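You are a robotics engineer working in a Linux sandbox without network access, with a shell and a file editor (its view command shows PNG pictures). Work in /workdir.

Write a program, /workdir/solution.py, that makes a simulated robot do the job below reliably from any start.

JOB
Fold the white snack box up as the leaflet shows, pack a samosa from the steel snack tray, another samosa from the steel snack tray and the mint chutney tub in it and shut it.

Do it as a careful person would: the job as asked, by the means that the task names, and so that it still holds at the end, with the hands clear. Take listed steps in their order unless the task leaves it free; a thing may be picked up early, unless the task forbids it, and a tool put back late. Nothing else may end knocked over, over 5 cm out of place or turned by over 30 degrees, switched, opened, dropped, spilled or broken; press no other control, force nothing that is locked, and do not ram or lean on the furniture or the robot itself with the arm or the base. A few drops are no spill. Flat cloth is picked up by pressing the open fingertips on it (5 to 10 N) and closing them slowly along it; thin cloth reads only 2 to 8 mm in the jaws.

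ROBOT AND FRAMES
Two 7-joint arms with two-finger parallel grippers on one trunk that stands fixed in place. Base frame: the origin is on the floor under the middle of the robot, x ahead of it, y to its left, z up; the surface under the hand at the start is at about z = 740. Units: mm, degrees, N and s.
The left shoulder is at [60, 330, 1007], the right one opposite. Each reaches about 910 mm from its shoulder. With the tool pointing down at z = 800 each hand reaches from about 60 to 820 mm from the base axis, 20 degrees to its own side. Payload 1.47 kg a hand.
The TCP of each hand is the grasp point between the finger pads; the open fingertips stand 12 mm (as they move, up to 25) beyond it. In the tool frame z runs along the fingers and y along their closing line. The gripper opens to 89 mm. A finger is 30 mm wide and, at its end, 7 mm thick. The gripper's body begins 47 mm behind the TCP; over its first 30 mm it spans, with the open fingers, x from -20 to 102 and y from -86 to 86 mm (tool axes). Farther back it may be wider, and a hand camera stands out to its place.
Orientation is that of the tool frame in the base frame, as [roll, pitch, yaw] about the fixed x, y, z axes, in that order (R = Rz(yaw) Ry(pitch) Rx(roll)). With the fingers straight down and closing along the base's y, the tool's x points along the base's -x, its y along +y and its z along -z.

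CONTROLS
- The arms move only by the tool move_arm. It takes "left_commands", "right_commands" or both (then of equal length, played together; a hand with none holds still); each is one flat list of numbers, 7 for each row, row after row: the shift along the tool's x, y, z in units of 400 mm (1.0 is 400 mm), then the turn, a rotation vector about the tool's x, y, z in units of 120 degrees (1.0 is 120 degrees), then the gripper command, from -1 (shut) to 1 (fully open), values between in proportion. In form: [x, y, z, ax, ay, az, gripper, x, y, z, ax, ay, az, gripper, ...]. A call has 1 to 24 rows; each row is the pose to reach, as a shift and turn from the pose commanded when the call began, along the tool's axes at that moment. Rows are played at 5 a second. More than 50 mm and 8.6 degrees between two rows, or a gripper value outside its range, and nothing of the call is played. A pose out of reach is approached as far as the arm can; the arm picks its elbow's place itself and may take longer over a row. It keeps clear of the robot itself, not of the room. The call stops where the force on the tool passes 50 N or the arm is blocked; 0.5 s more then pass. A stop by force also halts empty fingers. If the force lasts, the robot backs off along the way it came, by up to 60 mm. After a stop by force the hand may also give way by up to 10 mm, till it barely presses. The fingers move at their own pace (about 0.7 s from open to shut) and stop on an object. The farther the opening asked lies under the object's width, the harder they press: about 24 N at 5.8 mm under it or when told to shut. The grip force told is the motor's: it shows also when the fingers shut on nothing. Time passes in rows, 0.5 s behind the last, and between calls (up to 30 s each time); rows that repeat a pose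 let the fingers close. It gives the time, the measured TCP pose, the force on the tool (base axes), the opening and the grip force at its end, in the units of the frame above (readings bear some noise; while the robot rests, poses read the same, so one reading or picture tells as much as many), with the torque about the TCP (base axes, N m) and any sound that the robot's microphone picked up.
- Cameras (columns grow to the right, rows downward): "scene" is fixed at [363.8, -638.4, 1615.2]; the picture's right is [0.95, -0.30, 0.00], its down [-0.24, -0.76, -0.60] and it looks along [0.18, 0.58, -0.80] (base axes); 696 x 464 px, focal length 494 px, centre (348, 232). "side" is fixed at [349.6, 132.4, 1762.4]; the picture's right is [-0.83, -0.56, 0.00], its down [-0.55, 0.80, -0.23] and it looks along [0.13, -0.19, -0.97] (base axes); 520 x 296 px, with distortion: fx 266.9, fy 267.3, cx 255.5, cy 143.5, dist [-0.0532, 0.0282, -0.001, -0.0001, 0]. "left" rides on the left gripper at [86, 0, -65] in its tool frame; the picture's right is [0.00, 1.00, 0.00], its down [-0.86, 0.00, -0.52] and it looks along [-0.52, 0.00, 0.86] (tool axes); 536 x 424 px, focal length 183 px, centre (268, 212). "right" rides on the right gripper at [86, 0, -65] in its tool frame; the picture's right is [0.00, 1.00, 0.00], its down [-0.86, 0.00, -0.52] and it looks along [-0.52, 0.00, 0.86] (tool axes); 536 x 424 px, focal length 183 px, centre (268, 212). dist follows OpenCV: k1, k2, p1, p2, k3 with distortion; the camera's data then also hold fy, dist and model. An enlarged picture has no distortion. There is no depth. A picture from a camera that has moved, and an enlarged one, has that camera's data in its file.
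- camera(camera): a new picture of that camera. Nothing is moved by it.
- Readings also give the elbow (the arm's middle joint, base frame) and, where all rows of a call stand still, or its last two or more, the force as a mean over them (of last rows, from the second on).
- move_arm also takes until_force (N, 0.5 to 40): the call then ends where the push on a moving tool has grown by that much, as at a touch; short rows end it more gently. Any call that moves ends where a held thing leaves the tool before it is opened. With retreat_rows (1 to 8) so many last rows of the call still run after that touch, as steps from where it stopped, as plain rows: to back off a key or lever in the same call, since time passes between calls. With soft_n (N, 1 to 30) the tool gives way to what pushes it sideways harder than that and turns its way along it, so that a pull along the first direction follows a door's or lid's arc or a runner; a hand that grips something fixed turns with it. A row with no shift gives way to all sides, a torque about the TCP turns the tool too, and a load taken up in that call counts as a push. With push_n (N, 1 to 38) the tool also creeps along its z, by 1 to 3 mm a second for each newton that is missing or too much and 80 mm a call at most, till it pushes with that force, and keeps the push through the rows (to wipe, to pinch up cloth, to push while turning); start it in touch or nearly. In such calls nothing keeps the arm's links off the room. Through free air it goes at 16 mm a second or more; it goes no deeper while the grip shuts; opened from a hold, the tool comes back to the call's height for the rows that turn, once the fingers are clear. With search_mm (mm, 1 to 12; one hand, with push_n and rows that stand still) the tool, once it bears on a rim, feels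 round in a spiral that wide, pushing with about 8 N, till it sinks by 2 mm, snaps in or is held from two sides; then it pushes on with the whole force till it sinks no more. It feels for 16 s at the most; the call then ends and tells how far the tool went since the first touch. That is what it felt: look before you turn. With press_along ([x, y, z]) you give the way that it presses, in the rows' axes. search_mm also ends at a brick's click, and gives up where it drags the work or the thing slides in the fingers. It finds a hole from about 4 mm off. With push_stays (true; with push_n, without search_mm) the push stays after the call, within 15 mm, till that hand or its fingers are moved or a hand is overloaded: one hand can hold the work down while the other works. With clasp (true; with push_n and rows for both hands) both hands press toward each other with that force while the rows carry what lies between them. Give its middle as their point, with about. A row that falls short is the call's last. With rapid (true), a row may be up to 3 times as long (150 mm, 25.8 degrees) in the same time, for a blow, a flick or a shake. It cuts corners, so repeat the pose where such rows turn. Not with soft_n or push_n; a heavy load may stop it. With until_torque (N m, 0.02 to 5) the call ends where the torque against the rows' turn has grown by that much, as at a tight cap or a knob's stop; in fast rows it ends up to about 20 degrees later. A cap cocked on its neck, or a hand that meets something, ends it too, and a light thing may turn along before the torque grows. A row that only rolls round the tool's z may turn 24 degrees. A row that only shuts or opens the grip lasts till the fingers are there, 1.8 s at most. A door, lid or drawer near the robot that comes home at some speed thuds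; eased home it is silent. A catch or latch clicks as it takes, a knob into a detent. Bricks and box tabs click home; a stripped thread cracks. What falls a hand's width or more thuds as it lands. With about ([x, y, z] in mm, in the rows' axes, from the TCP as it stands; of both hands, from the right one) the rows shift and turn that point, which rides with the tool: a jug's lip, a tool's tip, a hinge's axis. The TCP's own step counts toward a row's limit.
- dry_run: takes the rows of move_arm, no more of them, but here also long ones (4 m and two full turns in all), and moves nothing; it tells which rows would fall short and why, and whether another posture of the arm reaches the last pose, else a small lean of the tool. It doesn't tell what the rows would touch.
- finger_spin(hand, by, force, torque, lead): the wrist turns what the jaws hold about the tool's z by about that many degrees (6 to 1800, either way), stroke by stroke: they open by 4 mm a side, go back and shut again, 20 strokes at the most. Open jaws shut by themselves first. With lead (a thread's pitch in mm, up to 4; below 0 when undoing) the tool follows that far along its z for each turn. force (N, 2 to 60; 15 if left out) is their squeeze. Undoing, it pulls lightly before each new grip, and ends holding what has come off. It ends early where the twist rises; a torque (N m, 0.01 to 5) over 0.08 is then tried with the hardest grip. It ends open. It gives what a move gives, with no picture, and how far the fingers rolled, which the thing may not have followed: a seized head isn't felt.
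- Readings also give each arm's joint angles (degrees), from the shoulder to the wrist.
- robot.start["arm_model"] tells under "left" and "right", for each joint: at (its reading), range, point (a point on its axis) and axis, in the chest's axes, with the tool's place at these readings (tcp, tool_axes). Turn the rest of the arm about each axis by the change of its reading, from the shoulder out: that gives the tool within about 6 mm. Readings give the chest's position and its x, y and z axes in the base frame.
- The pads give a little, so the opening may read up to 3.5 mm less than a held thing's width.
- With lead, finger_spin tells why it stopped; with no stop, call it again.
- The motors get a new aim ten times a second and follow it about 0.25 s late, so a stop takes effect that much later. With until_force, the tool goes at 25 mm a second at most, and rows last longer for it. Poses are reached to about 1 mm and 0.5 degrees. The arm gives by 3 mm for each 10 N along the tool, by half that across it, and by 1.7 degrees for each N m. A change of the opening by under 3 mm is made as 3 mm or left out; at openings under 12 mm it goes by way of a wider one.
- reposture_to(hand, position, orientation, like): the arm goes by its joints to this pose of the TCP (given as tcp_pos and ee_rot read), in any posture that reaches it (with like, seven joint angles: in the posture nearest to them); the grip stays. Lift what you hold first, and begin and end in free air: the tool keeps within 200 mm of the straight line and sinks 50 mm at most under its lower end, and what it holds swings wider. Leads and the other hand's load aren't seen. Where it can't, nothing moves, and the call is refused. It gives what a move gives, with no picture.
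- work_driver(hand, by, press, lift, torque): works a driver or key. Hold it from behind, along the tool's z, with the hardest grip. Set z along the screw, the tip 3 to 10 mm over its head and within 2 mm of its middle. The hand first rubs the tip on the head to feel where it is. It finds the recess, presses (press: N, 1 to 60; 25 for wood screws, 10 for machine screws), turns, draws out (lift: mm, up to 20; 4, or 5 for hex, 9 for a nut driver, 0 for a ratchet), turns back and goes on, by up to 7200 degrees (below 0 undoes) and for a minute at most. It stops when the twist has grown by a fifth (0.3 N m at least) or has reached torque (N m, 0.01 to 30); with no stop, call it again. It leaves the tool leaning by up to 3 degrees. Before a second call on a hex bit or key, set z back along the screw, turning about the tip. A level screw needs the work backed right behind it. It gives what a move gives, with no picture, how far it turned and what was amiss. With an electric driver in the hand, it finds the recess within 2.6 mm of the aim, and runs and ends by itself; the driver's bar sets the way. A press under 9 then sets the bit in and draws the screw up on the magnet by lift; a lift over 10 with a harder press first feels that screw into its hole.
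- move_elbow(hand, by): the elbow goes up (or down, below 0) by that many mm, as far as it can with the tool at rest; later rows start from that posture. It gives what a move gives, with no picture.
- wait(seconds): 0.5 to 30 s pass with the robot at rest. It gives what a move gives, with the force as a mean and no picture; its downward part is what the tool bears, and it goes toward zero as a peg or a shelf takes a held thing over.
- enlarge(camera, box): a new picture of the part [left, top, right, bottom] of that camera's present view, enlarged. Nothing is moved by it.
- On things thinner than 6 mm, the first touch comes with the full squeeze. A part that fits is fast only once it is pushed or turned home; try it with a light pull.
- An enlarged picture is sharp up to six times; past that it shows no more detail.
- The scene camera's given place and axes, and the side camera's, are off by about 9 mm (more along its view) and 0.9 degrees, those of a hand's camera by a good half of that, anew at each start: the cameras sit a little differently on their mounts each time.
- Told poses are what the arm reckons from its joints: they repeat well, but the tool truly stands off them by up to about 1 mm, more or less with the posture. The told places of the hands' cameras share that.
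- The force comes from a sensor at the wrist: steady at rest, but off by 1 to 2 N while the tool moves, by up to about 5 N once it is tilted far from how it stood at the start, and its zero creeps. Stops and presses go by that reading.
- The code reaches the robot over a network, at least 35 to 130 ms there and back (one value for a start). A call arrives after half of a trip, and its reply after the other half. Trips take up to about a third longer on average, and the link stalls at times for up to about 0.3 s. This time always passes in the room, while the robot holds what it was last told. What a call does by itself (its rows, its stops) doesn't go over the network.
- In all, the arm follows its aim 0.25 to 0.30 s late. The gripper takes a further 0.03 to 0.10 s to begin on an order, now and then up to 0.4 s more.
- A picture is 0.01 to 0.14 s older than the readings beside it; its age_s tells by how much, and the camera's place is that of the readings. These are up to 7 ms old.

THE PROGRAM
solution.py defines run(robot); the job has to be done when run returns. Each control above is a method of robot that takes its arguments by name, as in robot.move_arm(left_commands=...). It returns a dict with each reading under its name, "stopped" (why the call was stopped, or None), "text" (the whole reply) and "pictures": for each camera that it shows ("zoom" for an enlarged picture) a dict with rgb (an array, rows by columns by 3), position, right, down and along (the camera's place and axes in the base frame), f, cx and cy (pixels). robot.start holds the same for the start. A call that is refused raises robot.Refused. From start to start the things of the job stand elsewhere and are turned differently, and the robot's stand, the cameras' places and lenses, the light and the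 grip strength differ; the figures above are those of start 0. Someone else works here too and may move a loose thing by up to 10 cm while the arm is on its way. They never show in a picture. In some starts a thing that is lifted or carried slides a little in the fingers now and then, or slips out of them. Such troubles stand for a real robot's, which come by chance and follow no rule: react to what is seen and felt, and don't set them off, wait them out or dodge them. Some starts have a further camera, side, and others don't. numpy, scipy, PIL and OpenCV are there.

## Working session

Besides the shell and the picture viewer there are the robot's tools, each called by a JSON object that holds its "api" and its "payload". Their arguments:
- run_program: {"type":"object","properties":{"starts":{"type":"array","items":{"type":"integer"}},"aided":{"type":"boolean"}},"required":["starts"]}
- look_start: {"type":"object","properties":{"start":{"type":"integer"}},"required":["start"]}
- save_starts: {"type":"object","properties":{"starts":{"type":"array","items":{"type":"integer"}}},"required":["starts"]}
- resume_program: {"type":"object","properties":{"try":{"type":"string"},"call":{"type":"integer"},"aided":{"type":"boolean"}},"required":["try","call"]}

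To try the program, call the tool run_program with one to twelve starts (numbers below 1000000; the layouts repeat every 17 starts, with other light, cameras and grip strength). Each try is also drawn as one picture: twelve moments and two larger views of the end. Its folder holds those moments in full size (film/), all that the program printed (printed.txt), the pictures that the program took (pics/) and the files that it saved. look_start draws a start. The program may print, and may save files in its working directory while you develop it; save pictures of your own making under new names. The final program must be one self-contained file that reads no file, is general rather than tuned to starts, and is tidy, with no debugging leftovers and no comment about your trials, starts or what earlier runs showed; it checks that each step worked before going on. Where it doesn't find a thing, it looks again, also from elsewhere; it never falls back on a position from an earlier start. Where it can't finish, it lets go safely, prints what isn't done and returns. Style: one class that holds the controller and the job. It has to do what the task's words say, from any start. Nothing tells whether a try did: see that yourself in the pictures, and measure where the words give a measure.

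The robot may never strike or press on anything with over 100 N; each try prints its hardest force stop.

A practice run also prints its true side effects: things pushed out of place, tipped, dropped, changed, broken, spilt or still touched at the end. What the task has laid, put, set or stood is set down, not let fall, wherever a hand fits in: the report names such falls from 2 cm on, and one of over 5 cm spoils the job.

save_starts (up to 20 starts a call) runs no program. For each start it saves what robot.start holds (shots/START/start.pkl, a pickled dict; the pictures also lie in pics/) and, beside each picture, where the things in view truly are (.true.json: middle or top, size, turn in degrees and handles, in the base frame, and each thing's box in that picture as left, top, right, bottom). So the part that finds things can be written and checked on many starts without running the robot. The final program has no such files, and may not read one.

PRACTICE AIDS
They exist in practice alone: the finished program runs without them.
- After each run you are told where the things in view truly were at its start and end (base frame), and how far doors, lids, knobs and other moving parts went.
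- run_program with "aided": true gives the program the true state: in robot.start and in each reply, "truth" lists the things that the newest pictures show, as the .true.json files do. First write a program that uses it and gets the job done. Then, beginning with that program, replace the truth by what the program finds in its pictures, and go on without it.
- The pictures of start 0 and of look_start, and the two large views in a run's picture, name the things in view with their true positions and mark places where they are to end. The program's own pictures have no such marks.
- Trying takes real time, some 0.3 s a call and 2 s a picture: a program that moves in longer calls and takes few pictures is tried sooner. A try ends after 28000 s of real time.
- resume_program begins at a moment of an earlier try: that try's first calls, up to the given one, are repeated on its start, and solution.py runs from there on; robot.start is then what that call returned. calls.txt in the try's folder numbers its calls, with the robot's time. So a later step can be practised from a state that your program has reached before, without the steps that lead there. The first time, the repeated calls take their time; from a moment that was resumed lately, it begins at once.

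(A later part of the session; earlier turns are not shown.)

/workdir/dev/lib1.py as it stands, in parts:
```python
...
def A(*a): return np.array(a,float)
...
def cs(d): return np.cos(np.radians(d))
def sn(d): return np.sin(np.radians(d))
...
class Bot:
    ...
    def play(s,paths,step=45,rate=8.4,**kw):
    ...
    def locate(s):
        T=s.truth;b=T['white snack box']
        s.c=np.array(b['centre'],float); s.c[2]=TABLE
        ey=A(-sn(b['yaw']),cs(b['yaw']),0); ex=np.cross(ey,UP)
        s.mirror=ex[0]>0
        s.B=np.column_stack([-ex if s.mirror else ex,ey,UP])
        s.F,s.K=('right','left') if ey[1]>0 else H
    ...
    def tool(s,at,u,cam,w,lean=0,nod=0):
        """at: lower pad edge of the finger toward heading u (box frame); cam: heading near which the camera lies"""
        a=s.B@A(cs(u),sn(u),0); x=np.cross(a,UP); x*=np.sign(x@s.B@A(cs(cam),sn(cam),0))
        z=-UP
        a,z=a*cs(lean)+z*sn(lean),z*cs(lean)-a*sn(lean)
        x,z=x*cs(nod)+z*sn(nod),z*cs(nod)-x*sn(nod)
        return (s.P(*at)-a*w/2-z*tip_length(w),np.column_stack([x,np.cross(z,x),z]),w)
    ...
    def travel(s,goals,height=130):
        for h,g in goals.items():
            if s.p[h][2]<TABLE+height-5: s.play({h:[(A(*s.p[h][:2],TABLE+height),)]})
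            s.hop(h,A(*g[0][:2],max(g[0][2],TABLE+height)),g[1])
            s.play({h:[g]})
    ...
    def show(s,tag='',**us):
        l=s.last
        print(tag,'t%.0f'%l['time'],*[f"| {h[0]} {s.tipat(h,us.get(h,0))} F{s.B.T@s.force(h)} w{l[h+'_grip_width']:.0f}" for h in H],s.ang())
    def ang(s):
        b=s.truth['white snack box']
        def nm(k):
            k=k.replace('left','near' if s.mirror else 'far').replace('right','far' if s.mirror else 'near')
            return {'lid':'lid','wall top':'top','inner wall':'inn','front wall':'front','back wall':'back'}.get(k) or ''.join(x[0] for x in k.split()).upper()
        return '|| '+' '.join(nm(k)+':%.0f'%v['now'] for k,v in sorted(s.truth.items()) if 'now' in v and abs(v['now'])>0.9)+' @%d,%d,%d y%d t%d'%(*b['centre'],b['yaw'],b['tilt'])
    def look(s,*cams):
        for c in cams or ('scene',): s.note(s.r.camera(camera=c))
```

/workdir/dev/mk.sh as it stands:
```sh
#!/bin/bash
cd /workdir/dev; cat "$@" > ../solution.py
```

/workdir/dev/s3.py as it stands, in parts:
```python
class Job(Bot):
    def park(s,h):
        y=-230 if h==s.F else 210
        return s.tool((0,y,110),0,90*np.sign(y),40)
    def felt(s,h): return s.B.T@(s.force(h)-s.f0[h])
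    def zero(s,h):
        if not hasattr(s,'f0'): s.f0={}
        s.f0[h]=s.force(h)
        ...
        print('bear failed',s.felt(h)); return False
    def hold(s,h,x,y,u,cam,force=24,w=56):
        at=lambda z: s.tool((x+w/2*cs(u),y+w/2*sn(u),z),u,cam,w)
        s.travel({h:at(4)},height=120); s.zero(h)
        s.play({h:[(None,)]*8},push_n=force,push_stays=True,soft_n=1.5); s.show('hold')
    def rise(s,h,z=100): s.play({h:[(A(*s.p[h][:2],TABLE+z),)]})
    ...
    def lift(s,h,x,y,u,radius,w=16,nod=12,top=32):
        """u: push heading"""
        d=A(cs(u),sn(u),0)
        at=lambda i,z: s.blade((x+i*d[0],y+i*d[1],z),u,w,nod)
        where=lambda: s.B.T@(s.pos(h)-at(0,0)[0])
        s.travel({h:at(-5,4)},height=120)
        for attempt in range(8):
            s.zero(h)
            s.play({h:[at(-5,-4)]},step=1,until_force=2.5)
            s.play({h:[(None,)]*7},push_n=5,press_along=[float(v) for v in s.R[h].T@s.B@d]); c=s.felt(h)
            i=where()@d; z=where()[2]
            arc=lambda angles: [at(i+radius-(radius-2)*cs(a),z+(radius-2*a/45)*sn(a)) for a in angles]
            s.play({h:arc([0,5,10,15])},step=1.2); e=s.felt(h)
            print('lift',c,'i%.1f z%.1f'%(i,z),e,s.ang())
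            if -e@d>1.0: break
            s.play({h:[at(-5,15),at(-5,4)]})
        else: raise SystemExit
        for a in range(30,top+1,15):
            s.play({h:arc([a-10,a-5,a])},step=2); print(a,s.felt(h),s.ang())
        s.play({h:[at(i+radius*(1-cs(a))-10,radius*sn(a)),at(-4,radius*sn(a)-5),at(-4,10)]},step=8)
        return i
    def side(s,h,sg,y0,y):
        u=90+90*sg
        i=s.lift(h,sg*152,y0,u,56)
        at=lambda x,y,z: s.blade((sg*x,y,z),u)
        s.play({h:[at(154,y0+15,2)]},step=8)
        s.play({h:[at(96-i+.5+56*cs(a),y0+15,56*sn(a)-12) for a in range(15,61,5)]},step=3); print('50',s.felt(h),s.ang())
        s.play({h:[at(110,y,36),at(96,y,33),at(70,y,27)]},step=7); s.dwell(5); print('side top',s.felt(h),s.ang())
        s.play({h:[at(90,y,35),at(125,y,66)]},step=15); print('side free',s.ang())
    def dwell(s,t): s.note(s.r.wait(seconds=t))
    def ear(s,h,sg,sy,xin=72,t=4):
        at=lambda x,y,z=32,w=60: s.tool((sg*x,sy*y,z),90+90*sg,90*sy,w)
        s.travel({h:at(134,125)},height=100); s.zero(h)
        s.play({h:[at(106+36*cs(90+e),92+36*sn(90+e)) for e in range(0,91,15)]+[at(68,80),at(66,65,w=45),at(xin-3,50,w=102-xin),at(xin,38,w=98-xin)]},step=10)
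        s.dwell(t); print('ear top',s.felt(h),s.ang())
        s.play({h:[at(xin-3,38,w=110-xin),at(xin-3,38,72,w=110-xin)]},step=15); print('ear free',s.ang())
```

{"api": "resume_program", "payload": {"try": "039_start8", "call": 90, "aided": true}}

```text
start 8: the program ran to its end; ended at 217 s after 20 calls; force stops 0; side effects: snack box is still touched; snack box roll is still touched; snack box inner is still touched; picture: runs/041_start8/film.png
truly, at the start (base frame, mm): white snack box middle [407.0, -139.0, 741.0], turned 172.0 degrees; samosa middle [629.0, 284.0, 754.0], turned -180.0 degrees; white snack box inside top [407.0, -140.0, 742.0], turned 172.0 degrees; samosa middle [623.0, 200.0, 754.0], turned -130.0 degrees; mint chutney tub middle [605.0, 114.0, 756.0], turned 172.0 degrees; white snack box left side middle [530.0, -155.0, 741.0], turned to 0.0 degrees (shut 90.0, open 0.0); white snack box left back ear middle [516.0, -261.0, 741.0], turned to 0.0 degrees (shut 90.0, open 0.0); white snack box left front ear middle [544.0, -50.0, 741.0], turned to -0.0 degrees (shut 90.0, open 0.0); white snack box back wall middle [393.0, -245.0, 741.0], turned to -0.0 degrees (shut 90.0, open 0.0); white snack box left lid wing middle [492.0, -368.0, 741.0], turned to 0.0 degrees (shut 90.0, open 0.0); snack box leaflet middle [807.0, -105.0, 873.0], turned -90.0 degrees; white snack box front wall middle [422.0, -32.0, 741.0], turned to -0.0 degrees (shut 90.0, open 0.0); white snack box lid middle [379.0, -348.0, 741.0], turned to 0.0 degrees (shut 90.0, open 0.0); white snack box wall top middle [426.0, -2.0, 741.0], turned to -0.0 degrees (shut 90.0, open 0.0); steel snack tray middle [617.0, 203.0, 746.0], turned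 172.0 degrees; white snack box inner wall middle [430.0, 28.0, 741.0], turned to -0.0 degrees (shut 90.0, open 0.0)
truly, at the end (base frame, mm): white snack box middle [409.0, -140.0, 741.0], turned 172.0 degrees; samosa middle [629.0, 284.0, 754.0], turned -180.0 degrees; white snack box inside top [409.0, -141.0, 742.0], turned 172.0 degrees; samosa middle [623.0, 200.0, 754.0], turned -130.0 degrees; mint chutney tub middle [605.0, 114.0, 756.0], turned 172.0 degrees; white snack box wall top middle [418.0, -75.0, 798.0], turned to 9.6 degrees (shut 90.0, open 0.0); white snack box front wall middle [419.0, -67.0, 768.0], turned to 103.3 degrees (shut 90.0, open 0.0); white snack box inner wall middle [414.0, -103.0, 803.0], turned to 60.7 degrees (shut 90.0, open 0.0); white snack box back wall middle [395.0, -247.0, 741.0], turned to 0.3 degrees (shut 90.0, open 0.0); white snack box right back ear middle [326.0, -206.0, 775.0], turned to 91.3 degrees (shut 90.0, open 0.0); white snack box left back ear middle [473.0, -226.0, 775.0], turned to 91.1 degrees (shut 90.0, open 0.0); white snack box left front ear middle [499.0, -95.0, 773.0], turned to 135.9 degrees (shut 90.0, open 0.0); white snack box right front ear middle [335.0, -73.0, 773.0], turned to 135.9 degrees (shut 90.0, open 0.0); white snack box right side middle [308.0, -126.0, 768.0], turned to 76.0 degrees (shut 90.0, open 0.0); white snack box left side middle [511.0, -154.0, 768.0], turned to 76.0 degrees (shut 90.0, open 0.0); white snack box lid middle [381.0, -350.0, 741.0], turned to -0.2 degrees (shut 90.0, open 0.0)
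truly, parts that move: white snack box left side turns from 90 (shut) to 0 (open) degrees: 0 at the start, 0 to 81 on the way, 76 at the end; white snack box left back ear turns from 90 (shut) to 0 (open) degrees: 0 at the start, 0 to 91.2 on the way, 91.1 at the end; white snack box left front ear turns from 90 (shut) to 0 (open) degrees: -0 at the start, -0 to 135.9 on the way, 135.9 at the end; white snack box back wall turns from 90 (shut) to 0 (open) degrees: -0 at the start, -0 to 0.3 on the way, 0.3 at the end; white snack box left lid wing turns from 90 (shut) to 0 (open) degrees: 0 at the start, 0 to 0 on the way, 0 at the end; white snack box front wall turns from 90 (shut) to 0 (open) degrees: -0 at the start, -0.1 to 103.3 on the way, 103.3 at the end; white snack box lid turns from 90 (shut) to 0 (open) degrees: 0 at the start, -0.2 to 0 on the way, -0.2 at the end; white snack box wall top turns from 90 (shut) to 0 (open) degrees: -0 at the start, -0 to 14.8 on the way, 9.6 at the end
go t187 | l [   8.3 -209.6   12.7] F[0.1 0.4 0.5] w16 | r [34.2 49.3 -0. ] F[ 3.7  2.1 23.8] w67 || inn:23 FBE:91 FFE:91 FS:80 NBE:91 NFE:91 NS:78 @409,-140,741 y172 t0
touch [-0.4 -0.7 -0.3] || inn:28 FBE:91 FFE:91 FS:80 NBE:91 NFE:91 NS:78 top:3 @409,-140,741 y172 t0
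(0, 50) [-0.  -1.3  0.1] 0.1 || front:5 inn:42 FBE:91 FFE:91 FS:80 NBE:91 NFE:91 NS:78 top:8 @409,-140,741 y172 t0
(0, 75) [ 0.6 -1.8  0.5] 0.1 || front:11 inn:53 FBE:91 FFE:91 FS:80 NBE:91 NFE:91 NS:78 top:12 @409,-140,741 y172 t0
(15, 88) [-1.  -1.7  0.2] 0.1 || front:26 inn:65 FBE:91 FFE:91 FS:80 NBE:91 NFE:91 NS:78 top:13 @409,-140,741 y172 t0
(45, 88) [-0.3 -1.3  1. ] 0.1 || front:57 inn:60 FBE:91 FFE:91 FS:80 NBE:91 NFE:91 NS:78 top:10 @409,-140,741 y172 t0
(70, 88) [-1.3 -0.5  2.1] 1.0 || front:82 inn:59 FBE:91 FFE:91 FS:80 NBE:91 NFE:91 NS:78 top:10 @409,-140,741 y172 t0
(85, 95) [1.1 0.3 7.2] 1.9 || front:91 inn:66 FBE:91 FFE:95 FS:80 NBE:91 NFE:100 NS:79 top:11 @409,-140,741 y172 t0
(90, 110) [ 2.4 -0.7 12. ] 6.8 || front:91 inn:75 FBE:91 FFE:95 FS:81 NBE:91 NFE:100 NS:80 top:9 @409,-140,741 y172 t0
(90, 125) [-3.  -0.5  6.9] 5.4 || front:95 inn:73 FBE:91 FFE:116 FS:79 NBE:91 NFE:117 NS:79 top:8 @409,-140,741 y172 t0
(90, 140) [-0.2 -0.8  9.6] 4.2 || front:99 inn:61 FBE:91 FFE:126 FS:76 NBE:91 NFE:124 NS:75 top:6 @409,-140,741 y172 t0
(90, 155) [ 1.3  0.1 14.8] 14.8 || front:103 inn:60 FBE:91 FFE:134 FS:75 NBE:91 NFE:134 NS:75 top:8 @409,-140,741 y172 t0
(90, 170) [ 3.   0.8 21.1] 13.8 || front:103 inn:61 FBE:91 FFE:136 FS:76 NBE:91 NFE:136 NS:76 top:10 @409,-140,741 y172 t0
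```

```bash
cd /workdir; ls runs/041_start8/pics runs/041_start8/film; ls runs/036_start8/pics | tail -12
```

```text
runs/041_start8/film:
00_161s.png
01_169s.png
02_169s.png
03_180s.png
04_180s.png
05_187s.png
06_187s.png
07_199s.png
08_199s.png
09_211s.png
10_211s.png
11_217s.png

runs/041_start8/pics:
117_left.json
117_left.png
119_left.json
119_left.png
120_scene.json
120_scene.png
139_right.json
139_right.png
083_left.json
083_left.png
084_scene.json
084_scene.png
091_left.json
091_left.png
092_scene.json
092_scene.png
096_left.json
096_left.png
097_scene.json
097_scene.png
```

View /workdir/runs/041_start8/film.png

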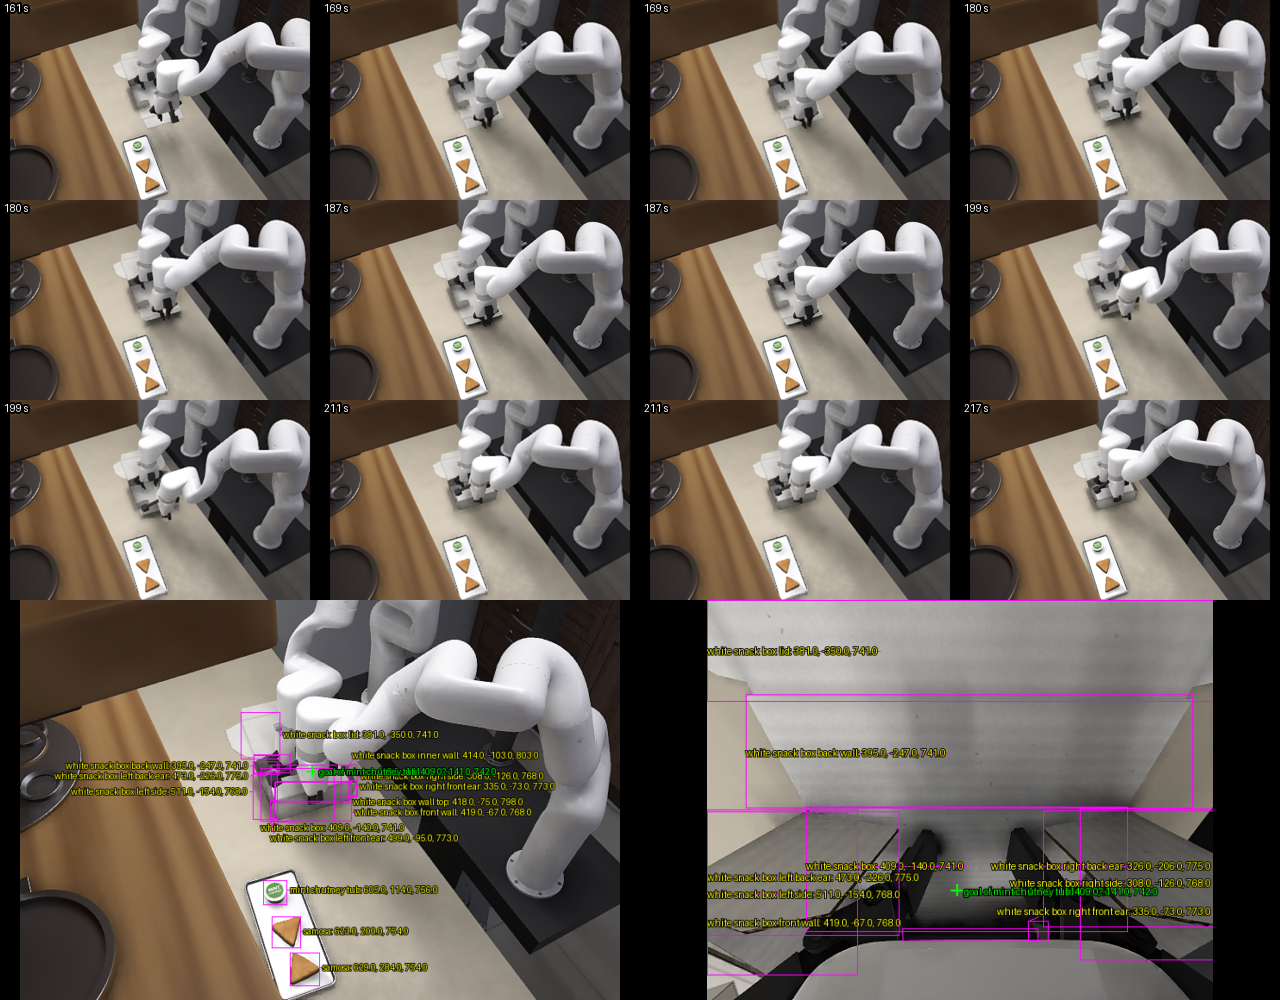

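```bash
cd /workdir; python - <<'E'
from PIL import Image
a=Image.open('runs/036_start8/pics/096_left.png').resize((1072,848),Image.LANCZOS)
a.save('v/a.png')
E
cat runs/036_start8/pics/096_left.json; ls runs/041_start8/film; python -c "
from PIL import Image
im=Image.open('/workdir/runs/041_start8/film/11_217s.png'); print(im.size)
im.crop((250,150,450,300)).resize((1200,900),Image.LANCZOS).save('/workdir/v/b.png')"
```

```text
{"position": [465.4, 173.4, 938.5], "right": [0.9927, -0.1208, -0.0006], "down": [-0.1031, -0.8503, 0.5161], "along": [-0.0629, -0.5122, -0.8566], "f": 183.4, "cx": 268.0, "cy": 212.0, "age_s": 0.034}00_161s.png
01_169s.png
02_169s.png
03_180s.png
04_180s.png
05_187s.png
06_187s.png
07_199s.png
08_199s.png
09_211s.png
10_211s.png
11_217s.png
(640, 400)
```

View /workdir/v/a.png

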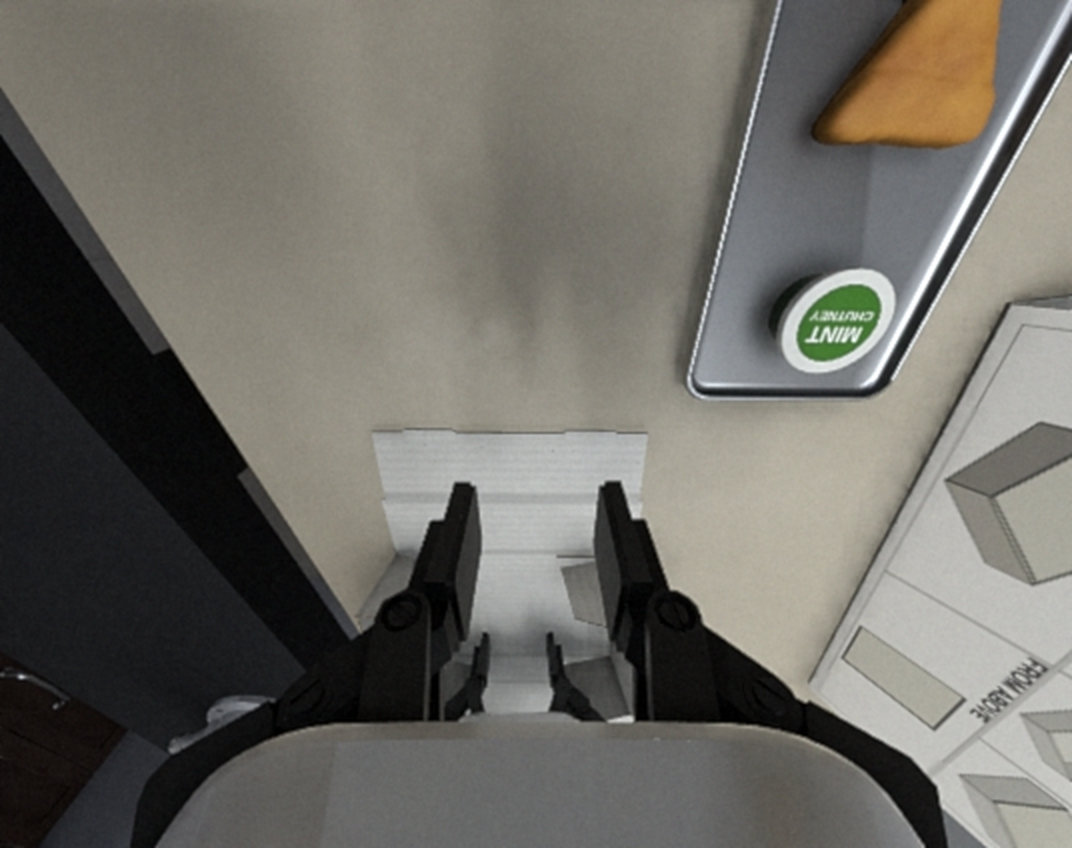

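```bash
cd /workdir/runs; grep -E "(FS|NS|side)[:= ]+(13[0-9]|1[4-8][0-9])" */printed.txt | cut -c1-260 | head -40
```

```text
024_start8/printed.txt:side top [-2.1 -0.2 -0.2] || FS:133 @407,-141,741 y172 t0
033_start8/printed.txt:side top [-7.2  0.9  1.1] || FS:134 @408,-142,741 y172 t0
033_start8/printed.txt:side free || FS:133 @408,-142,741 y172 t0
035_start8/printed.txt:side top [2.  0.4 0.1] || NS:134 @410,-140,741 y173 t0
035_start8/printed.txt:side top [-3.2  1.3  1. ] || FS:138 NS:67 @409,-140,741 y173 t0
036_start8/printed.txt:side top [1.7 0.3 0.2] || NS:134 @411,-141,741 y173 t0
036_start8/printed.txt:side top [-1.9  0.3  1.1] || FS:138 NS:78 @410,-140,741 y172 t0
```

```bash
cd /workdir/runs; for d in 01* 02*; do echo "== $d $(wc -l < $d/printed.txt)"; done | tr '\n' ' '; grep -n -E "1[3-7][0-9]" 00[4-9]*/printed.txt 01*/printed.txt | grep -v "^.*y17" | cut -c1-220 | head -50
```

```text
== 010_start6 25 == 011_start6 41 == 012_start16 11 == 013_start16 41 == 014_start6 53 == 015_start16 6 == 015_start8 20 == 016_start16 5 == 017_start16 9 == 018_start16 8 == 019_start8 32 == 020_start8 8 == 021_start8 10 == 022_start8 4 == 023_start8 18 == 024_start8 32 == 025_start8 5 == 026_start8 6 == 027_start8 10 == 028_start8 12 == 029_start8 8 004_start16/printed.txt:33:left_ee_rot: [179.8, 0.3, 179.9]
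004_start16/printed.txt:38:left_joint angles: [84.3, -25.9, -84.6, 152.3, -44.3, 38.9, -142.7]
004_start16/printed.txt:40:right_tcp_pos: [433.0, -163.4, 1020.7]
004_start16/printed.txt:41:right_ee_rot: [-179.8, 0.0, -179.8]
004_start16/printed.txt:46:right_joint angles: [82.6, -22.4, -50.3, 121.5, -17.9, 74.1, -140.6]
005_start16/printed.txt:1:hold t 18.6 | l p[ 531.7 -132.1  765.7] F[-4.   4.1 14.9] w0.0 | r p[ 355.  -213.3  940.3] F[-0.1 -0.2 -0.3] w88.8
005_start16/printed.txt:2: t 20.2 | l p[ 531.9 -132.3  765.7] F[-3.7  3.3 14.7] w0.0 | r p[ 337.  -189.9  771.2] F[-0.9  0.4  0. ] w59.6
005_start16/printed.txt:3:table t 22.9 | l p[ 532.  -132.4  765.7] F[-3.2  3.3 14.5] w0.0 | r p[ 336.9 -190.   762.9] F[-0.5  0.1  0.2] w59.6
005_start16/printed.txt:4:tip [160.1  39.5   0.1]
005_start16/printed.txt:5: t 23.6 | l p[ 532.  -132.4  765.7] F[-3.4  3.4 14.4] w0.0 | r p[ 337.  -191.1  763. ] F[-0.4 -0.1  0. ] w59.6
005_start16/printed.txt:6:edge t 26.0 | l p[ 532.1 -132.5  765.7] F[-3.1  3.2 14.4] w0.0 | r p[ 343.2 -191.6  763.1] F[-0.4  0.  -0.2] w59.6
005_start16/printed.txt:7:tip [153.6  40.1   0.2]
005_start16/printed.txt:8: ANG {'right side': 0.0, 'front wall': 0.0, 'back wall': 0.0, 'right front ear': 0.0, 'right back ear': 0.0, 'wall top': -0.0, 'left side': 0.0, 'inner wall': -0.0, 'left front ear': 0.0, 'left 
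005_start16/printed.txt:9:0 t 26.8 | l p[ 532.1 -132.5  765.7] F[-3.1  3.1 14.5] w0.0 | r p[ 344.3 -192.3  763.5] F[-0.4  0.2 -0.2] w59.6
005_start16/printed.txt:10:0 ANG {'right side': 0.0, 'front wall': 0.0, 'back wall': 0.0, 'right front ear': 0.0, 'right back ear': 0.0, 'wall top': -0.0, 'left side': 0.0, 'inner wall': -0.0, 'left front ear': 0.0, 'lef
005_start16/printed.txt:11:3 t 27.8 | l p[ 532.1 -132.5  765.7] F[-3.   3.  14.1] w0.0 | r p[ 344.5 -191.3  765.9] F[-0.5  0.1 -0.4] w59.6
005_start16/printed.txt:12:3 ANG {'right side': 0.0, 'front wall': 0.0, 'back wall': 0.0, 'right front ear': 0.0, 'right back ear': 0.0, 'wall top': -0.0, 'left side': 0.0, 'inner wall': -0.0, 'left front ear': 0.0, 'lef
005_start16/printed.txt:13:8 t 29.0 | l p[ 532.2 -132.5  765.7] F[-2.8  2.8 14.2] w0.0 | r p[ 345.3 -192.   770.7] F[-0.4  0.  -0.4] w59.6
005_start16/printed.txt:14:8 ANG {'right side': 0.0, 'front wall': 0.0, 'back wall': 0.0, 'right front ear': 0.0, 'right back ear': 0.0, 'wall top': -0.0, 'left side': 0.0, 'inner wall': -0.0, 'left front ear': 0.0, 'lef
005_start16/printed.txt:15:15 t 30.3 | l p[ 532.2 -132.6  765.7] F[-2.8  2.9 14.2] w0.0 | r p[ 346.7 -192.6  777.2] F[-0.5 -0.1 -0.2] w59.6
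005_start16/printed.txt:16:15 ANG {'right side': 0.0, 'front wall': 0.0, 'back wall': 0.0, 'right front ear': 0.0, 'right back ear': 0.0, 'wall top': -0.0, 'left side': 0.0, 'inner wall': -0.0, 'left front ear': 0.0, 'le
005_start16/printed.txt:17:25 t 31.9 | l p[ 532.2 -132.6  765.7] F[-2.7  2.9 14.2] w0.0 | r p[ 350.  -192.2  786.5] F[-0.4  0.  -0.7] w59.6
005_start16/printed.txt:18:25 ANG {'right side': 0.0, 'front wall': 0.0, 'back wall': 0.0, 'right front ear': 0.0, 'right back ear': 0.0, 'wall top': -0.0, 'left side': 0.0, 'inner wall': -0.0, 'left front ear': 0.0, 'le
005_start16/printed.txt:19:cam ANG {'right side': 0.0, 'front wall': 0.0, 'back wall': 0.0, 'right front ear': 0.0, 'right back ear': 0.0, 'wall top': -0.0, 'left side': 0.0, 'inner wall': -0.0, 'left front ear': 0.0, 'l
005_start16/printed.txt:20:released ANG {'right side': 0.0, 'front wall': 0.0, 'back wall': 0.0, 'right front ear': 0.0, 'right back ear': 0.0, 'wall top': -0.0, 'left side': 0.0, 'inner wall': -0.0, 'left front ear': 0.
005_start16/printed.txt:21:5s ANG {'right side': 0.0, 'front wall': 0.0, 'back wall': 0.0, 'right front ear': 0.0, 'right back ear': 0.0, 'wall top': -0.0, 'left side': 0.0, 'inner wall': -0.0, 'left front ear': 0.0, 'le
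005_start16/printed.txt:23:left_tcp_pos: [532.5, -132.8, 765.5]
005_start16/printed.txt:24:left_ee_rot: [179.8, -0.3, -8.9]
005_start16/printed.txt:32:left_elbow: [232.0, 132.1, 1147.9]
005_start16/printed.txt:34:right_ee_rot: [-175.9, -0.1, -98.8]
005_start16/printed.txt:40:right_joint angles: [23.1, -10.2, 5.0, 164.8, -4.2, 22.2, 130.7]
005_start16/printed.txt:41:right_elbow: [58.0, -325.9, 1305.1]
006_start16/printed.txt:1:hold t 18.0 | l p[ 530.8 -130.9  765.6] F[-3.8  3.7 15.2] w0.0 | r p[ 354.8 -213.4  940. ] F[-0.5  0.2 -0.3] w88.8
006_start16/printed.txt:2: t 19.7 | l p[ 530.8 -130.9  765.6] F[-3.6  3.5 15.1] w0.0 | r p[ 339.5 -191.4  771.4] F[-0.6 -0.2 -0.2] w59.6
006_start16/printed.txt:3:table t 22.4 | l p[ 530.9 -131.   765.6] F[-3.4  3.2 14.9] w0.0 | r p[ 340.3 -191.3  762.9] F[-0.4  0.2 -0.1] w59.6
006_start16/printed.txt:4:tip [157.6  39.3  -0. ]
006_start16/printed.txt:5:edge t 24.5 | l p[ 531.  -131.1  765.6] F[-3.1  3.5 14.9] w0.0 | r p[ 344.4 -192.4  763. ] F[-0.6  0.  -0.5] w59.6
006_start16/printed.txt:6:tip [153.4  39.8   0.1]
006_start16/printed.txt:7:press t 26.7 | l p[ 532.1 -131.4  765.4] F[-1.1  1.6 13.9] w0.0 | r p[ 347.1 -193.3  762.4] F[-4.3 -0.6  1.9] w60.4
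006_start16/printed.txt:8:[150.8  40.5  -0.2]
006_start16/printed.txt:10:left_tcp_pos: [532.1, -131.4, 765.4]
006_start16/printed.txt:11:left_ee_rot: [179.5, -0.4, -8.7]
006_start16/printed.txt:19:left_elbow: [230.9, 132.8, 1150.8]
006_start16/printed.txt:21:right_ee_rot: [-176.4, -0.2, -98.6]
006_start16/printed.txt:27:right_joint angles: [21.6, -2.0, 3.9, 162.3, -6.9, 17.0, 130.6]
006_start16/printed.txt:28:right_elbow: [97.9, -311.1, 1302.1]
006_start16/printed.txt:32:lift t 30.6 | l p[ 532.9 -131.6  765.5] F[-0.7  1.7 15.1] w0.0 | r p[ 352.3 -193.4  775.2] F[-0.5 -0.3 -0.6] w59.6
006_start16/printed.txt:33:[145.5  39.7  12.4]
006_start16/printed.txt:34: ANG  [476.0, -173.0, 741.0] 172.0 0
006_start16/printed.txt:35:lift t 33.6 | l p[ 532.9 -131.7  765.5] F[-0.6  1.6 15.1] w0.0 | r p[ 379.6 -197.5  786.7] F[-0.7  0.  -0.3] w59.6
```

```bash
cd /workdir/runs; grep -h -E "side'?: ?1[2-8][0-9]|[a-zA-Z]:1[2-8][0-9]" 00[7-9]*/printed.txt 01*/printed.txt 02*/printed.txt 03[0-4]*/printed.txt | cut -c1-240 | head -50
```

```text
side top [-2.1 -0.2 -0.2] || FS:133 @407,-141,741 y172 t0
side top [-7.2  0.9  1.1] || FS:134 @408,-142,741 y172 t0
side free || FS:133 @408,-142,741 y172 t0
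ear 150 [0.2 0.4 0.3] || FBE:157 FS:70 NS:3 @413,-144,741 y173 t0
pinch 45 [0.4 0.  0.1] 0.2 || FBE:156 FS:67 NS:3 @413,-144,741 y173 t0
pinch 30 [-0.   0.3  0.1] 0.4 || FBE:159 FS:74 NS:3 @413,-144,741 y173 t0
pinch 20 [ 0.  -0.2 -0.3] 0.8 || FBE:164 FS:84 NS:3 @413,-144,741 y173 t0
pinch 12 [-1.2  0.2 -0.2] 1.8 || FBE:172 FS:94 NS:3 @413,-144,741 y173 t0
```

```bash
cd /workdir/runs; for d in 011_start6 013_start16 014_start6 019_start8 020_start8 021_start8; do echo "== $d"; tail -14 $d/printed.txt | cut -c1-230; done
```

```text
== 011_start6
20 [139.5 -49.9  16.4] F [-2.1  1.4 -1.4] M 25 ang 30.5 tilt 0
held 3s [139.5 -49.9  16.4] F [-2.2  1.  -1.2] M 15 ang 30.5 tilt 0
back [138.8 -49.8 -14.4] F [-3.   1.   0.4] M 26 ang 14.3 tilt 0
5s [139.  -49.9 -14.4] F [-2.9  0.9  0.4] M 23 ang 14.3 tilt 0
 ANG LBE:1 LLW:0 RBE:0 RS:14 [447.0, -83.0, 741.0] 179.0 0
0 [142.7 -49.3   1.4] F [-1.5  0.8  0.1] M -9 ang 17.3 tilt 0
10 [141.5 -49.6   9.5] F [-2.2  0.6 -0.5] M 2 ang 24.3 tilt 0
20 [139.1 -49.9  17.1] F [-1.7  0.7 -1. ] M 15 ang 31.4 tilt 0
30 [136.4 -49.6  24.2] F [-2.1  0.9 -0.9] M -15 ang 38.4 tilt 0
40 [134.6 -49.3  28. ] F [ 0.6 -0.3  1.2] M -30 ang 34.2 tilt 0
SHORT left 7.5 mm 0.2 deg [164.5, 117.5, -85.5, 140.6, 96.4, 76.8, 115.7] ["left hand out of reach, approached as far as the arm can: row 2 (row 2: the arm would meet the robot's body; short by 4.0 mm and 0.0 degrees)"]
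45 [134.6 -49.3  28. ] F [ 0.5 -0.2  1.2] M -32 ang 34.2 tilt 0
held 3s [134.5 -49.3  28. ] F [ 0.4 -0.2  0.9] M -22 ang 34.2 tilt 0
SHORT left 44.0 mm 0.2 deg [164.5, 117.5, -85.5, 140.6, 96.4, 76.8, 115.7] ["left hand out of reach, approached as far as the arm can: row 1 (row 1: the arm would meet the robot's body; short by 8.0 mm and 0.0 degrees)"]
== 013_start16
130 [70.2 40.4 31.4] F [-0.1 -0.2 -0. ] ang 0.1 tilt 0 [479.0, -176.0, 741.0] 172.0
back [154.9  40.8   9.4] F [-0.2 -0.1  0. ] ang 0.1 tilt 0 [479.0, -176.0, 741.0] 172.0
5s [154.9  40.7   9.6] F [-0.1 -0.2  0. ] ang 0.1 tilt 0 [479.0, -176.0, 741.0] 172.0
110 [82.5 40.5 38.1] F [ 0.3 -0.1 -0.2] ang 0.1 tilt 0 [479.0, -176.0, 741.0] 172.0
130 [69.7 40.8 31.4] F [ 0.  -0.1  0.2] ang 0.1 tilt 0 [479.0, -176.0, 741.0] 172.0
150 [61.2 41.3 20.8] F [-0.1 -0.1  0.1] ang 0.1 tilt 0 [479.0, -176.0, 741.0] 172.0
back [154.9  40.4   9.6] F [-0.  -0.5  0.1] ang 0.1 tilt 0 [479.0, -176.0, 741.0] 172.0
5s [154.8  40.6   9.6] F [-0.  -0.3  0.1] ang 0.1 tilt 0 [479.0, -176.0, 741.0] 172.0
130 [70.3 40.8 31.6] F [-0.2 -0.4 -0.1] ang 0.1 tilt 0 [479.0, -176.0, 741.0] 172.0
150 [61.5 41.  20.9] F [-0.2 -0.3 -0.1] ang 0.1 tilt 0 [479.0, -176.0, 741.0] 172.0
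170 [56.3 40.7  7.3] F [-0.  -0.2 -0.1] ang 0.1 tilt 0 [479.0, -176.0, 741.0] 172.0
back [155.3  40.7   9.6] F [-0.1 -0.3  0. ] ang 0.1 tilt 0 [479.0, -176.0, 741.0] 172.0
5s [155.1  40.8   9.7] F [-0.3 -0.2 -0.1] ang 0.1 tilt 0 [479.0, -176.0, 741.0] 172.0
30s [155.   40.8   9.7] F [-0.3 -0.2 -0.1] ang 0.2 tilt 0 [479.0, -176.0, 741.0] 172.0
== 014_start6
130 [ 70.2 -49.8  32.2] F [ 1.4 -0.3  0.9] M 71 ang 123.4 tilt 0 [453.0, -82.0, 741.0]
back [154.7 -49.8   9.9] F [-0.4 -0.1  0.1] M -10 ang 62.7 tilt 0 [453.0, -82.0, 741.0]
5s [154.7 -49.8   9.8] F [-0.4  0.   0.1] M -8 ang 62.2 tilt 0 [453.0, -82.0, 741.0]
110 [ 82.6 -49.4  38.9] F [ 0.8 -0.5  0.5] M 37 ang 103.9 tilt 0 [453.0, -81.0, 741.0]
130 [ 70.4 -50.   32.3] F [0.9 0.6 1.2] M 60 ang 123.3 tilt 0 [453.0, -81.0, 741.0]
150 [ 61.5 -49.9  23.1] F [ 2.7 -1.1  4.8] M 230 ang 142.3 tilt 0 [453.0, -81.0, 741.0]
back [154.  -49.9  10.3] F [-0.7  0.1  0.2] M -19 ang 68.5 tilt 0 [453.0, -81.0, 741.0]
5s [154.1 -49.9  10.3] F [-0.6 -0.1  0.2] M -21 ang 68.3 tilt 0 [453.0, -81.0, 741.0]
130 [ 70.  -49.5  31.5] F [0.5 0.5 0.6] M 31 ang 125.1 tilt 0 [453.0, -81.0, 741.0]
150 [ 61.6 -49.6  23.4] F [ 2.  -1.2  5. ] M 219 ang 142.2 tilt 0 [453.0, -81.0, 741.0]
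170 [ 56.1 -49.6  14.5] F [ 4.6 -4.  15.3] M 679 ang 157.0 tilt 0 [453.0, -81.0, 741.0]
back [153.5 -49.6  10.6] F [-2.8 -0.4 -0.2] M -18 ang 74.9 tilt 0 [452.0, -82.0, 741.0]
5s [154.2 -49.3  10.5] F [-2.5  0.1  0.1] M -30 ang 74.6 tilt 0 [452.0, -82.0, 741.0]
30s [154.4 -49.4  10.5] F [-1.4  0.4  0. ] M -17 ang 75.8 tilt 0 [451.0, -81.0, 741.0]
== 019_start8
ear free t71 | l [120.6 -31.5  66.7] F[ 0.1 -0.2 -0.3] w35 | r [30.3 74.7  2.1] F[ 1.8  0.9 10.1] w61 ||  @410,-139,741 y172 t0
STOPPED stopped in row 2 (right hand): the held thing left the tool; the commanded pose is now the measured one
 t72 | l [120.2 -31.8  66.2] F[-0.2 -0.  -0.3] w35 | r [32.1 73.6 61.7] F[ 0.2 -0.2 -0.1] w60 ||  @410,-139,741 y172 t0
hold t77 | l [ 30.2 -54.9   2.5] F[ 1.5 -1.3  5.4] w60 | r [32.  73.6 61.9] F[0.1 0.  0. ] w60 ||  @410,-139,741 y172 t0
ear 90 t82 | l [ 30.3 -54.7   2.4] F[ 0.5 -0.7  5.2] w60 | r [-70.1  92.1  32.2] F[ 0.2  0.3 -0.1] w60 ||  @410,-139,741 y172 t0
ear 150 t84 | l [ 30.3 -54.7   2.4] F[ 0.4 -0.7  5.3] w60 | r [-83.2  36.8  31.4] F[0.2 0.3 0. ] w60 ||  @410,-139,741 y172 t0
ear pinch t85 | l [ 30.3 -54.6   2.4] F[ 0.4 -0.8  5.1] w60 | r [-85.1  32.5  32. ] F[ 0.2  0.3 -0.3] w12 ||  @410,-139,741 y172 t0
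ear free t87 | l [ 30.2 -54.7   2.4] F[ 0.5 -0.8  5.2] w60 | r [-85.2  33.   65.9] F[0.2 0.3 0.1] w35 ||  @410,-139,741 y172 t0
SHORT right 24.2 mm 0.3 deg [-139.0, 50.7, 159.0, 181.0, -21.3, 49.9, 139.7] ["right hand out of reach, approached as far as the arm can: row 11 (row 11: the arm would meet the robot's body; short by 24.0 mm and 0.0 degrees)"]
ear 90 t93 | l [ 30.1 -54.5   2.4] F[ 0.4 -0.5  5. ] w60 | r [130.   91.7  32. ] F[-0.   0.2 -0.3] w60 ||  @410,-139,741 y172 t0
ear 150 t95 | l [ 30.3 -54.5   2.5] F[ 0.3 -0.4  5. ] w60 | r [142.9  35.8  32.5] F[-0.   0.3  0. ] w60 ||  @410,-139,741 y172 t0
ear pinch t97 | l [ 30.2 -54.4   2.5] F[ 0.3 -0.4  5. ] w60 | r [96.8 32.5 32.2] F[-0.   0.3 -0.2] w12 ||  @410,-139,741 y172 t0
ear free t98 | l [ 30.1 -54.5   2.5] F[ 0.4 -0.8  5. ] w60 | r [120.2  32.2  66.5] F[ 0.2  0.3 -0.1] w35 ||  @410,-139,741 y172 t0
end t102 | l [   0.6 -250.   109.5] F[ 0.1  0.1 -0.1] w40 | r [ -0.9 230.  109.7] F[0.5 0.3 0.1] w40 ||  @410,-139,741 y172 t0
== 020_start8
hold t23 | l [ 39.7 -59.5   1.9] F[ 3.2 -4.4 15.6] w82 | r [ -0.1 210.1 109.8] F[-0.1 -0.1  0.3] w40 ||  @408,-139,741 y172 t0
bear failed [-2.8  0.4  4.1]
lift [0.2 0.  3.4] z-0.3 [-1.9 -0.4  2.7] [-2.8  0.4  4.1] o-9.3 z2.0 [ 0.1 -0.2 -0.5] ||  @408,-139,741 y172 t0
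bear failed [-2.9 -0.2  4.7]
lift [0.  0.5 3.3] z0.0 [-1.6 -0.   2.4] [-2.9 -0.2  4.7] o-9.3 z2.0 [-0.1 -0.1  0.2] ||  @408,-140,741 y172 t0
bear failed [-3.7  0.2  4.4]
lift [-0.5 -0.4  3.4] z-0.0 [-2.4  0.2  3.9] [-3.7  0.2  4.4] o-7.8 z1.7 [-0.2  0.4 -0.6] ||  @408,-140,741 y172 t0
lift [-0.5 -0.1  3.4] z0.1 [-2.   0.4  3. ] [-4.4 -0.   4.9] o-7.5 z1.8 [-0.4  0.  -0.4] ||  @408,-140,741 y172 t0
== 021_start8
pad 2: z-1.3 Fz7.6 | 156.9,0.5:3.2,5.5 154.7,0.3:3.6,5.4 153.5,0.3:3.6,5.2 152.3,0.3:3.6,5.1 152.1,0.3:3.7,5.3 150.8,0.4:3.6,5.2 149.2,1.2:3.3,6.2 -> -0.2 0.0
pad 1.4: z-0.2 Fz3.3 | 154.9,0.1:2.0,2.9 152.8,0.3:1.9,3.1 152.4,0.3:1.9,3.0 151.0,0.1:1.9,2.7 150.1,0.1:2.2,3.0 149.2,0.7:2.3,4.7 148.7,1.1:3.0,4.3 -> 0.1 0.0
pad 4: z-0.4 Fz3.2 | 155.2,0.3:2.0,3.3 153.7,0.2:1.7,3.2 152.1,0.1:1.7,3.2 151.1,0.3:2.4,3.1 150.3,1.0:2.0,4.5 149.9,1.3:3.0,4.5 148.8,1.6:3.0,4.3 -> -0.1 0.0
side 0: z0.1 Fz4.1 | 154.6,-0.1:1.9,2.8 153.5,0.0:1.7,2.7 152.1,0.0:2.5,2.8 151.2,-0.1:3.1,3.2 149.9,0.0:3.4,2.0 149.5,0.0:3.8,1.9 148.0,0.2:4.1,1.9 -> 2.7 5.8
side 3: z0.8 Fz4.5 | 154.7,0.1:1.8,3.2 153.2,0.0:1.9,3.1 152.2,0.2:2.1,3.3 151.4,0.0:3.9,2.3 150.9,0.2:4.0,1.9 149.6,0.0:4.0,2.4 147.8,0.1:3.6,1.8 -> 0.0 0.9
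side -3: z0.9 Fz4.5 | 154.0,-0.3:2.0,3.6 153.2,0.1:2.1,3.5 151.9,0.1:2.7,3.2 151.8,0.1:3.6,3.0 150.8,0.2:4.2,2.6 149.2,0.1:3.8,2.6 148.2,0.1:4.1,2.3 -> 0.1 0.7
side -8: z2.0 Fz4.3 | 154.3,0.2:1.9,2.7 152.9,0.0:1.7,2.7 152.4,0.1:1.7,2.7 151.0,0.3:2.2,2.4 150.6,0.2:3.7,2.0 149.2,0.2:4.2,2.0 147.6,0.0:4.2,2.7 -> 2.1 6.8
back 0: z0.3 Fz4.2 | 154.4,-0.1:1.5,3.0 153.0,-0.3:1.5,3.4 151.4,0.0:1.1,3.5 151.1,-0.1:1.7,3.2 149.2,0.1:1.3,3.6 148.7,0.0:1.1,3.6 146.7,-0.1:1.6,3.1 -> -0.3 0.0
back -4: z0.8 Fz4.8 | 155.5,0.2:2.5,4.2 154.0,0.4:2.6,4.0 152.9,0.3:2.8,4.2 151.5,0.4:2.2,4.1 150.6,0.5:2.5,4.0 148.8,0.2:2.7,4.5 148.1,0.4:3.0,4.5 -> 0.2 0.0
back 4: z0.3 Fz3.8 | 153.1,-0.9:1.0,2.5 152.7,-0.9:1.6,2.8 150.4,-0.7:1.4,2.1 149.7,-0.8:2.2,2.4 148.7,-0.8:1.7,2.8 146.8,-0.9:0.8,2.9 145.8,-0.8:1.4,2.8 -> 0.3 0.0
```

```bash
cd /workdir/dev; python - <<'E'
s=open('s3.py').read()
s=s.replace("at(70,y,27)]},step=7); s.dwell(5)","at(72,y,29),at(62,y,19)]},step=7); s.dwell(5)")
s=s.replace("s.play({h:[at(90,y,35),at(125,y,66)]},step=15)","s.play({h:[at(72,y,29),at(90,y,35),at(125,y,66)]},step=15)")
s=s.replace("force=24,w=56","force=24,w=50")
s=s.replace("def ear(s,h,sg,sy,xin=72,t=4):","def ear(s,h,sg,sy,yc=58,t=4):")
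s=s.replace("[at(68,80),at(66,65,w=45),at(xin-3,50,w=102-xin),at(xin,38,w=98-xin)]","[at(68,80,w=40),at(68,yc,w=30)]")
s=s.replace("[at(xin-3,38,w=110-xin),at(xin-3,38,72,w=110-xin)]","[at(68,80,w=40),at(68,95,40,w=40),at(68,98,70,w=40)]")
s+='''    def roll(b,h,r=30):
        def at(y,z,w,lean=-15): return b.tool((0,y,z),90,180,w,lean)
        e=lambda a: A(-cs(a),sn(a))
        def pose(a,k):
            top=np.interp(k,[0,30,90,165],[0,13,14,90])
            root=A(-79.6,1)+56.2*e(a)+4.7*e(a+top); t=a+k
            if t<=76: y,z=root+53*e(t)-A(7,np.interp(t,[23,76],[13,53-r]))
            else: y,z=root+r*e(t)+e(t-90)-A(6,1.5)*np.interp(t,[185,200],[1,0])
            lean=np.interp(t,[100,160,210,260],[-15,-22,-22,0])
            yo=-79.6-56.2*cs(a)-np.interp(t,[160,195],[18,1.5])
            w=np.interp(t,[60,120],[14,40]) if t<120 else max(0,(y-yo)/cs(lean))
            return at(y,z,w,lean)
        b.travel({h:at(-206,9,14)},height=100); b.zero(h)
        prev=A(0,23); b.play({h:[pose(*prev)]},step=3); print('touch',b.felt(h),b.ang())
        for q in ((5,45),(12,64),(18,88),(45,90),(70,92),(85,100),(90,110),(90,125),(90,140),(90,155),(90,170)):
            b.play({h:[pose(*(prev+(q-prev)*f)) for f in (.25,.5,.75,1)]},step=4); prev=A(*q); print(q,b.felt(h),b.last[h+'_grip_force'],b.ang())
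            if np.linalg.norm(b.felt(h))>15: return
        b.play({h:[at(-77,26,0,0)]*3},step=3); print('pinch',b.felt(h),b.last[h+'_grip_force'],b.last[h+'_grip_width'],b.ang())
        b.play({h:[at(-62,26,30,0)]*2+[at(-62,80,30,0)]},step=10); b.show('free')
'''
s=s.replace("""        for a in range(30,top+1,15):
            s.play({h:arc([a-10,a-5,a])},step=2); print(a,s.felt(h),s.ang())
""","""        a=top; s.play({h:arc(range(20,top+1,5))},step=2); print(a,s.felt(h),s.ang())
""").replace("top=32","top=30")
open('s3.py','w').write(s)
E
cat > e12.py <<'E'
def run(robot):
    b=Job(robot); F,K=b.F,b.K
    b.travel({K:b.park(K)})
    b.hold(F,0,-55,0,-90); b.look(F,'scene'); b.locate()
    for sg in (1,-1):
        b.side(K,sg,5,50); b.look(K); b.locate()
    for sg in (-1,1):
        b.ear(K,sg,1); b.look(K,'scene')
    b.rise(K,130); b.rise(F,130); b.travel({F:b.park(F)}); b.look('scene'); b.locate()
    b.hold(K,0,55,0,90)
    for sg in (-1,1):
        b.ear(F,sg,-1); b.look(F,'scene')
    b.locate()
    b.lift(F,0,-193.5,90,56,top=60); b.look(F,'scene'); b.locate(); b.show('lifted')
    b.roll(F); b.look(F,K,'scene')
E
sh mk.sh lib1.py s3.py e12.py
```

```text
(no output)
```

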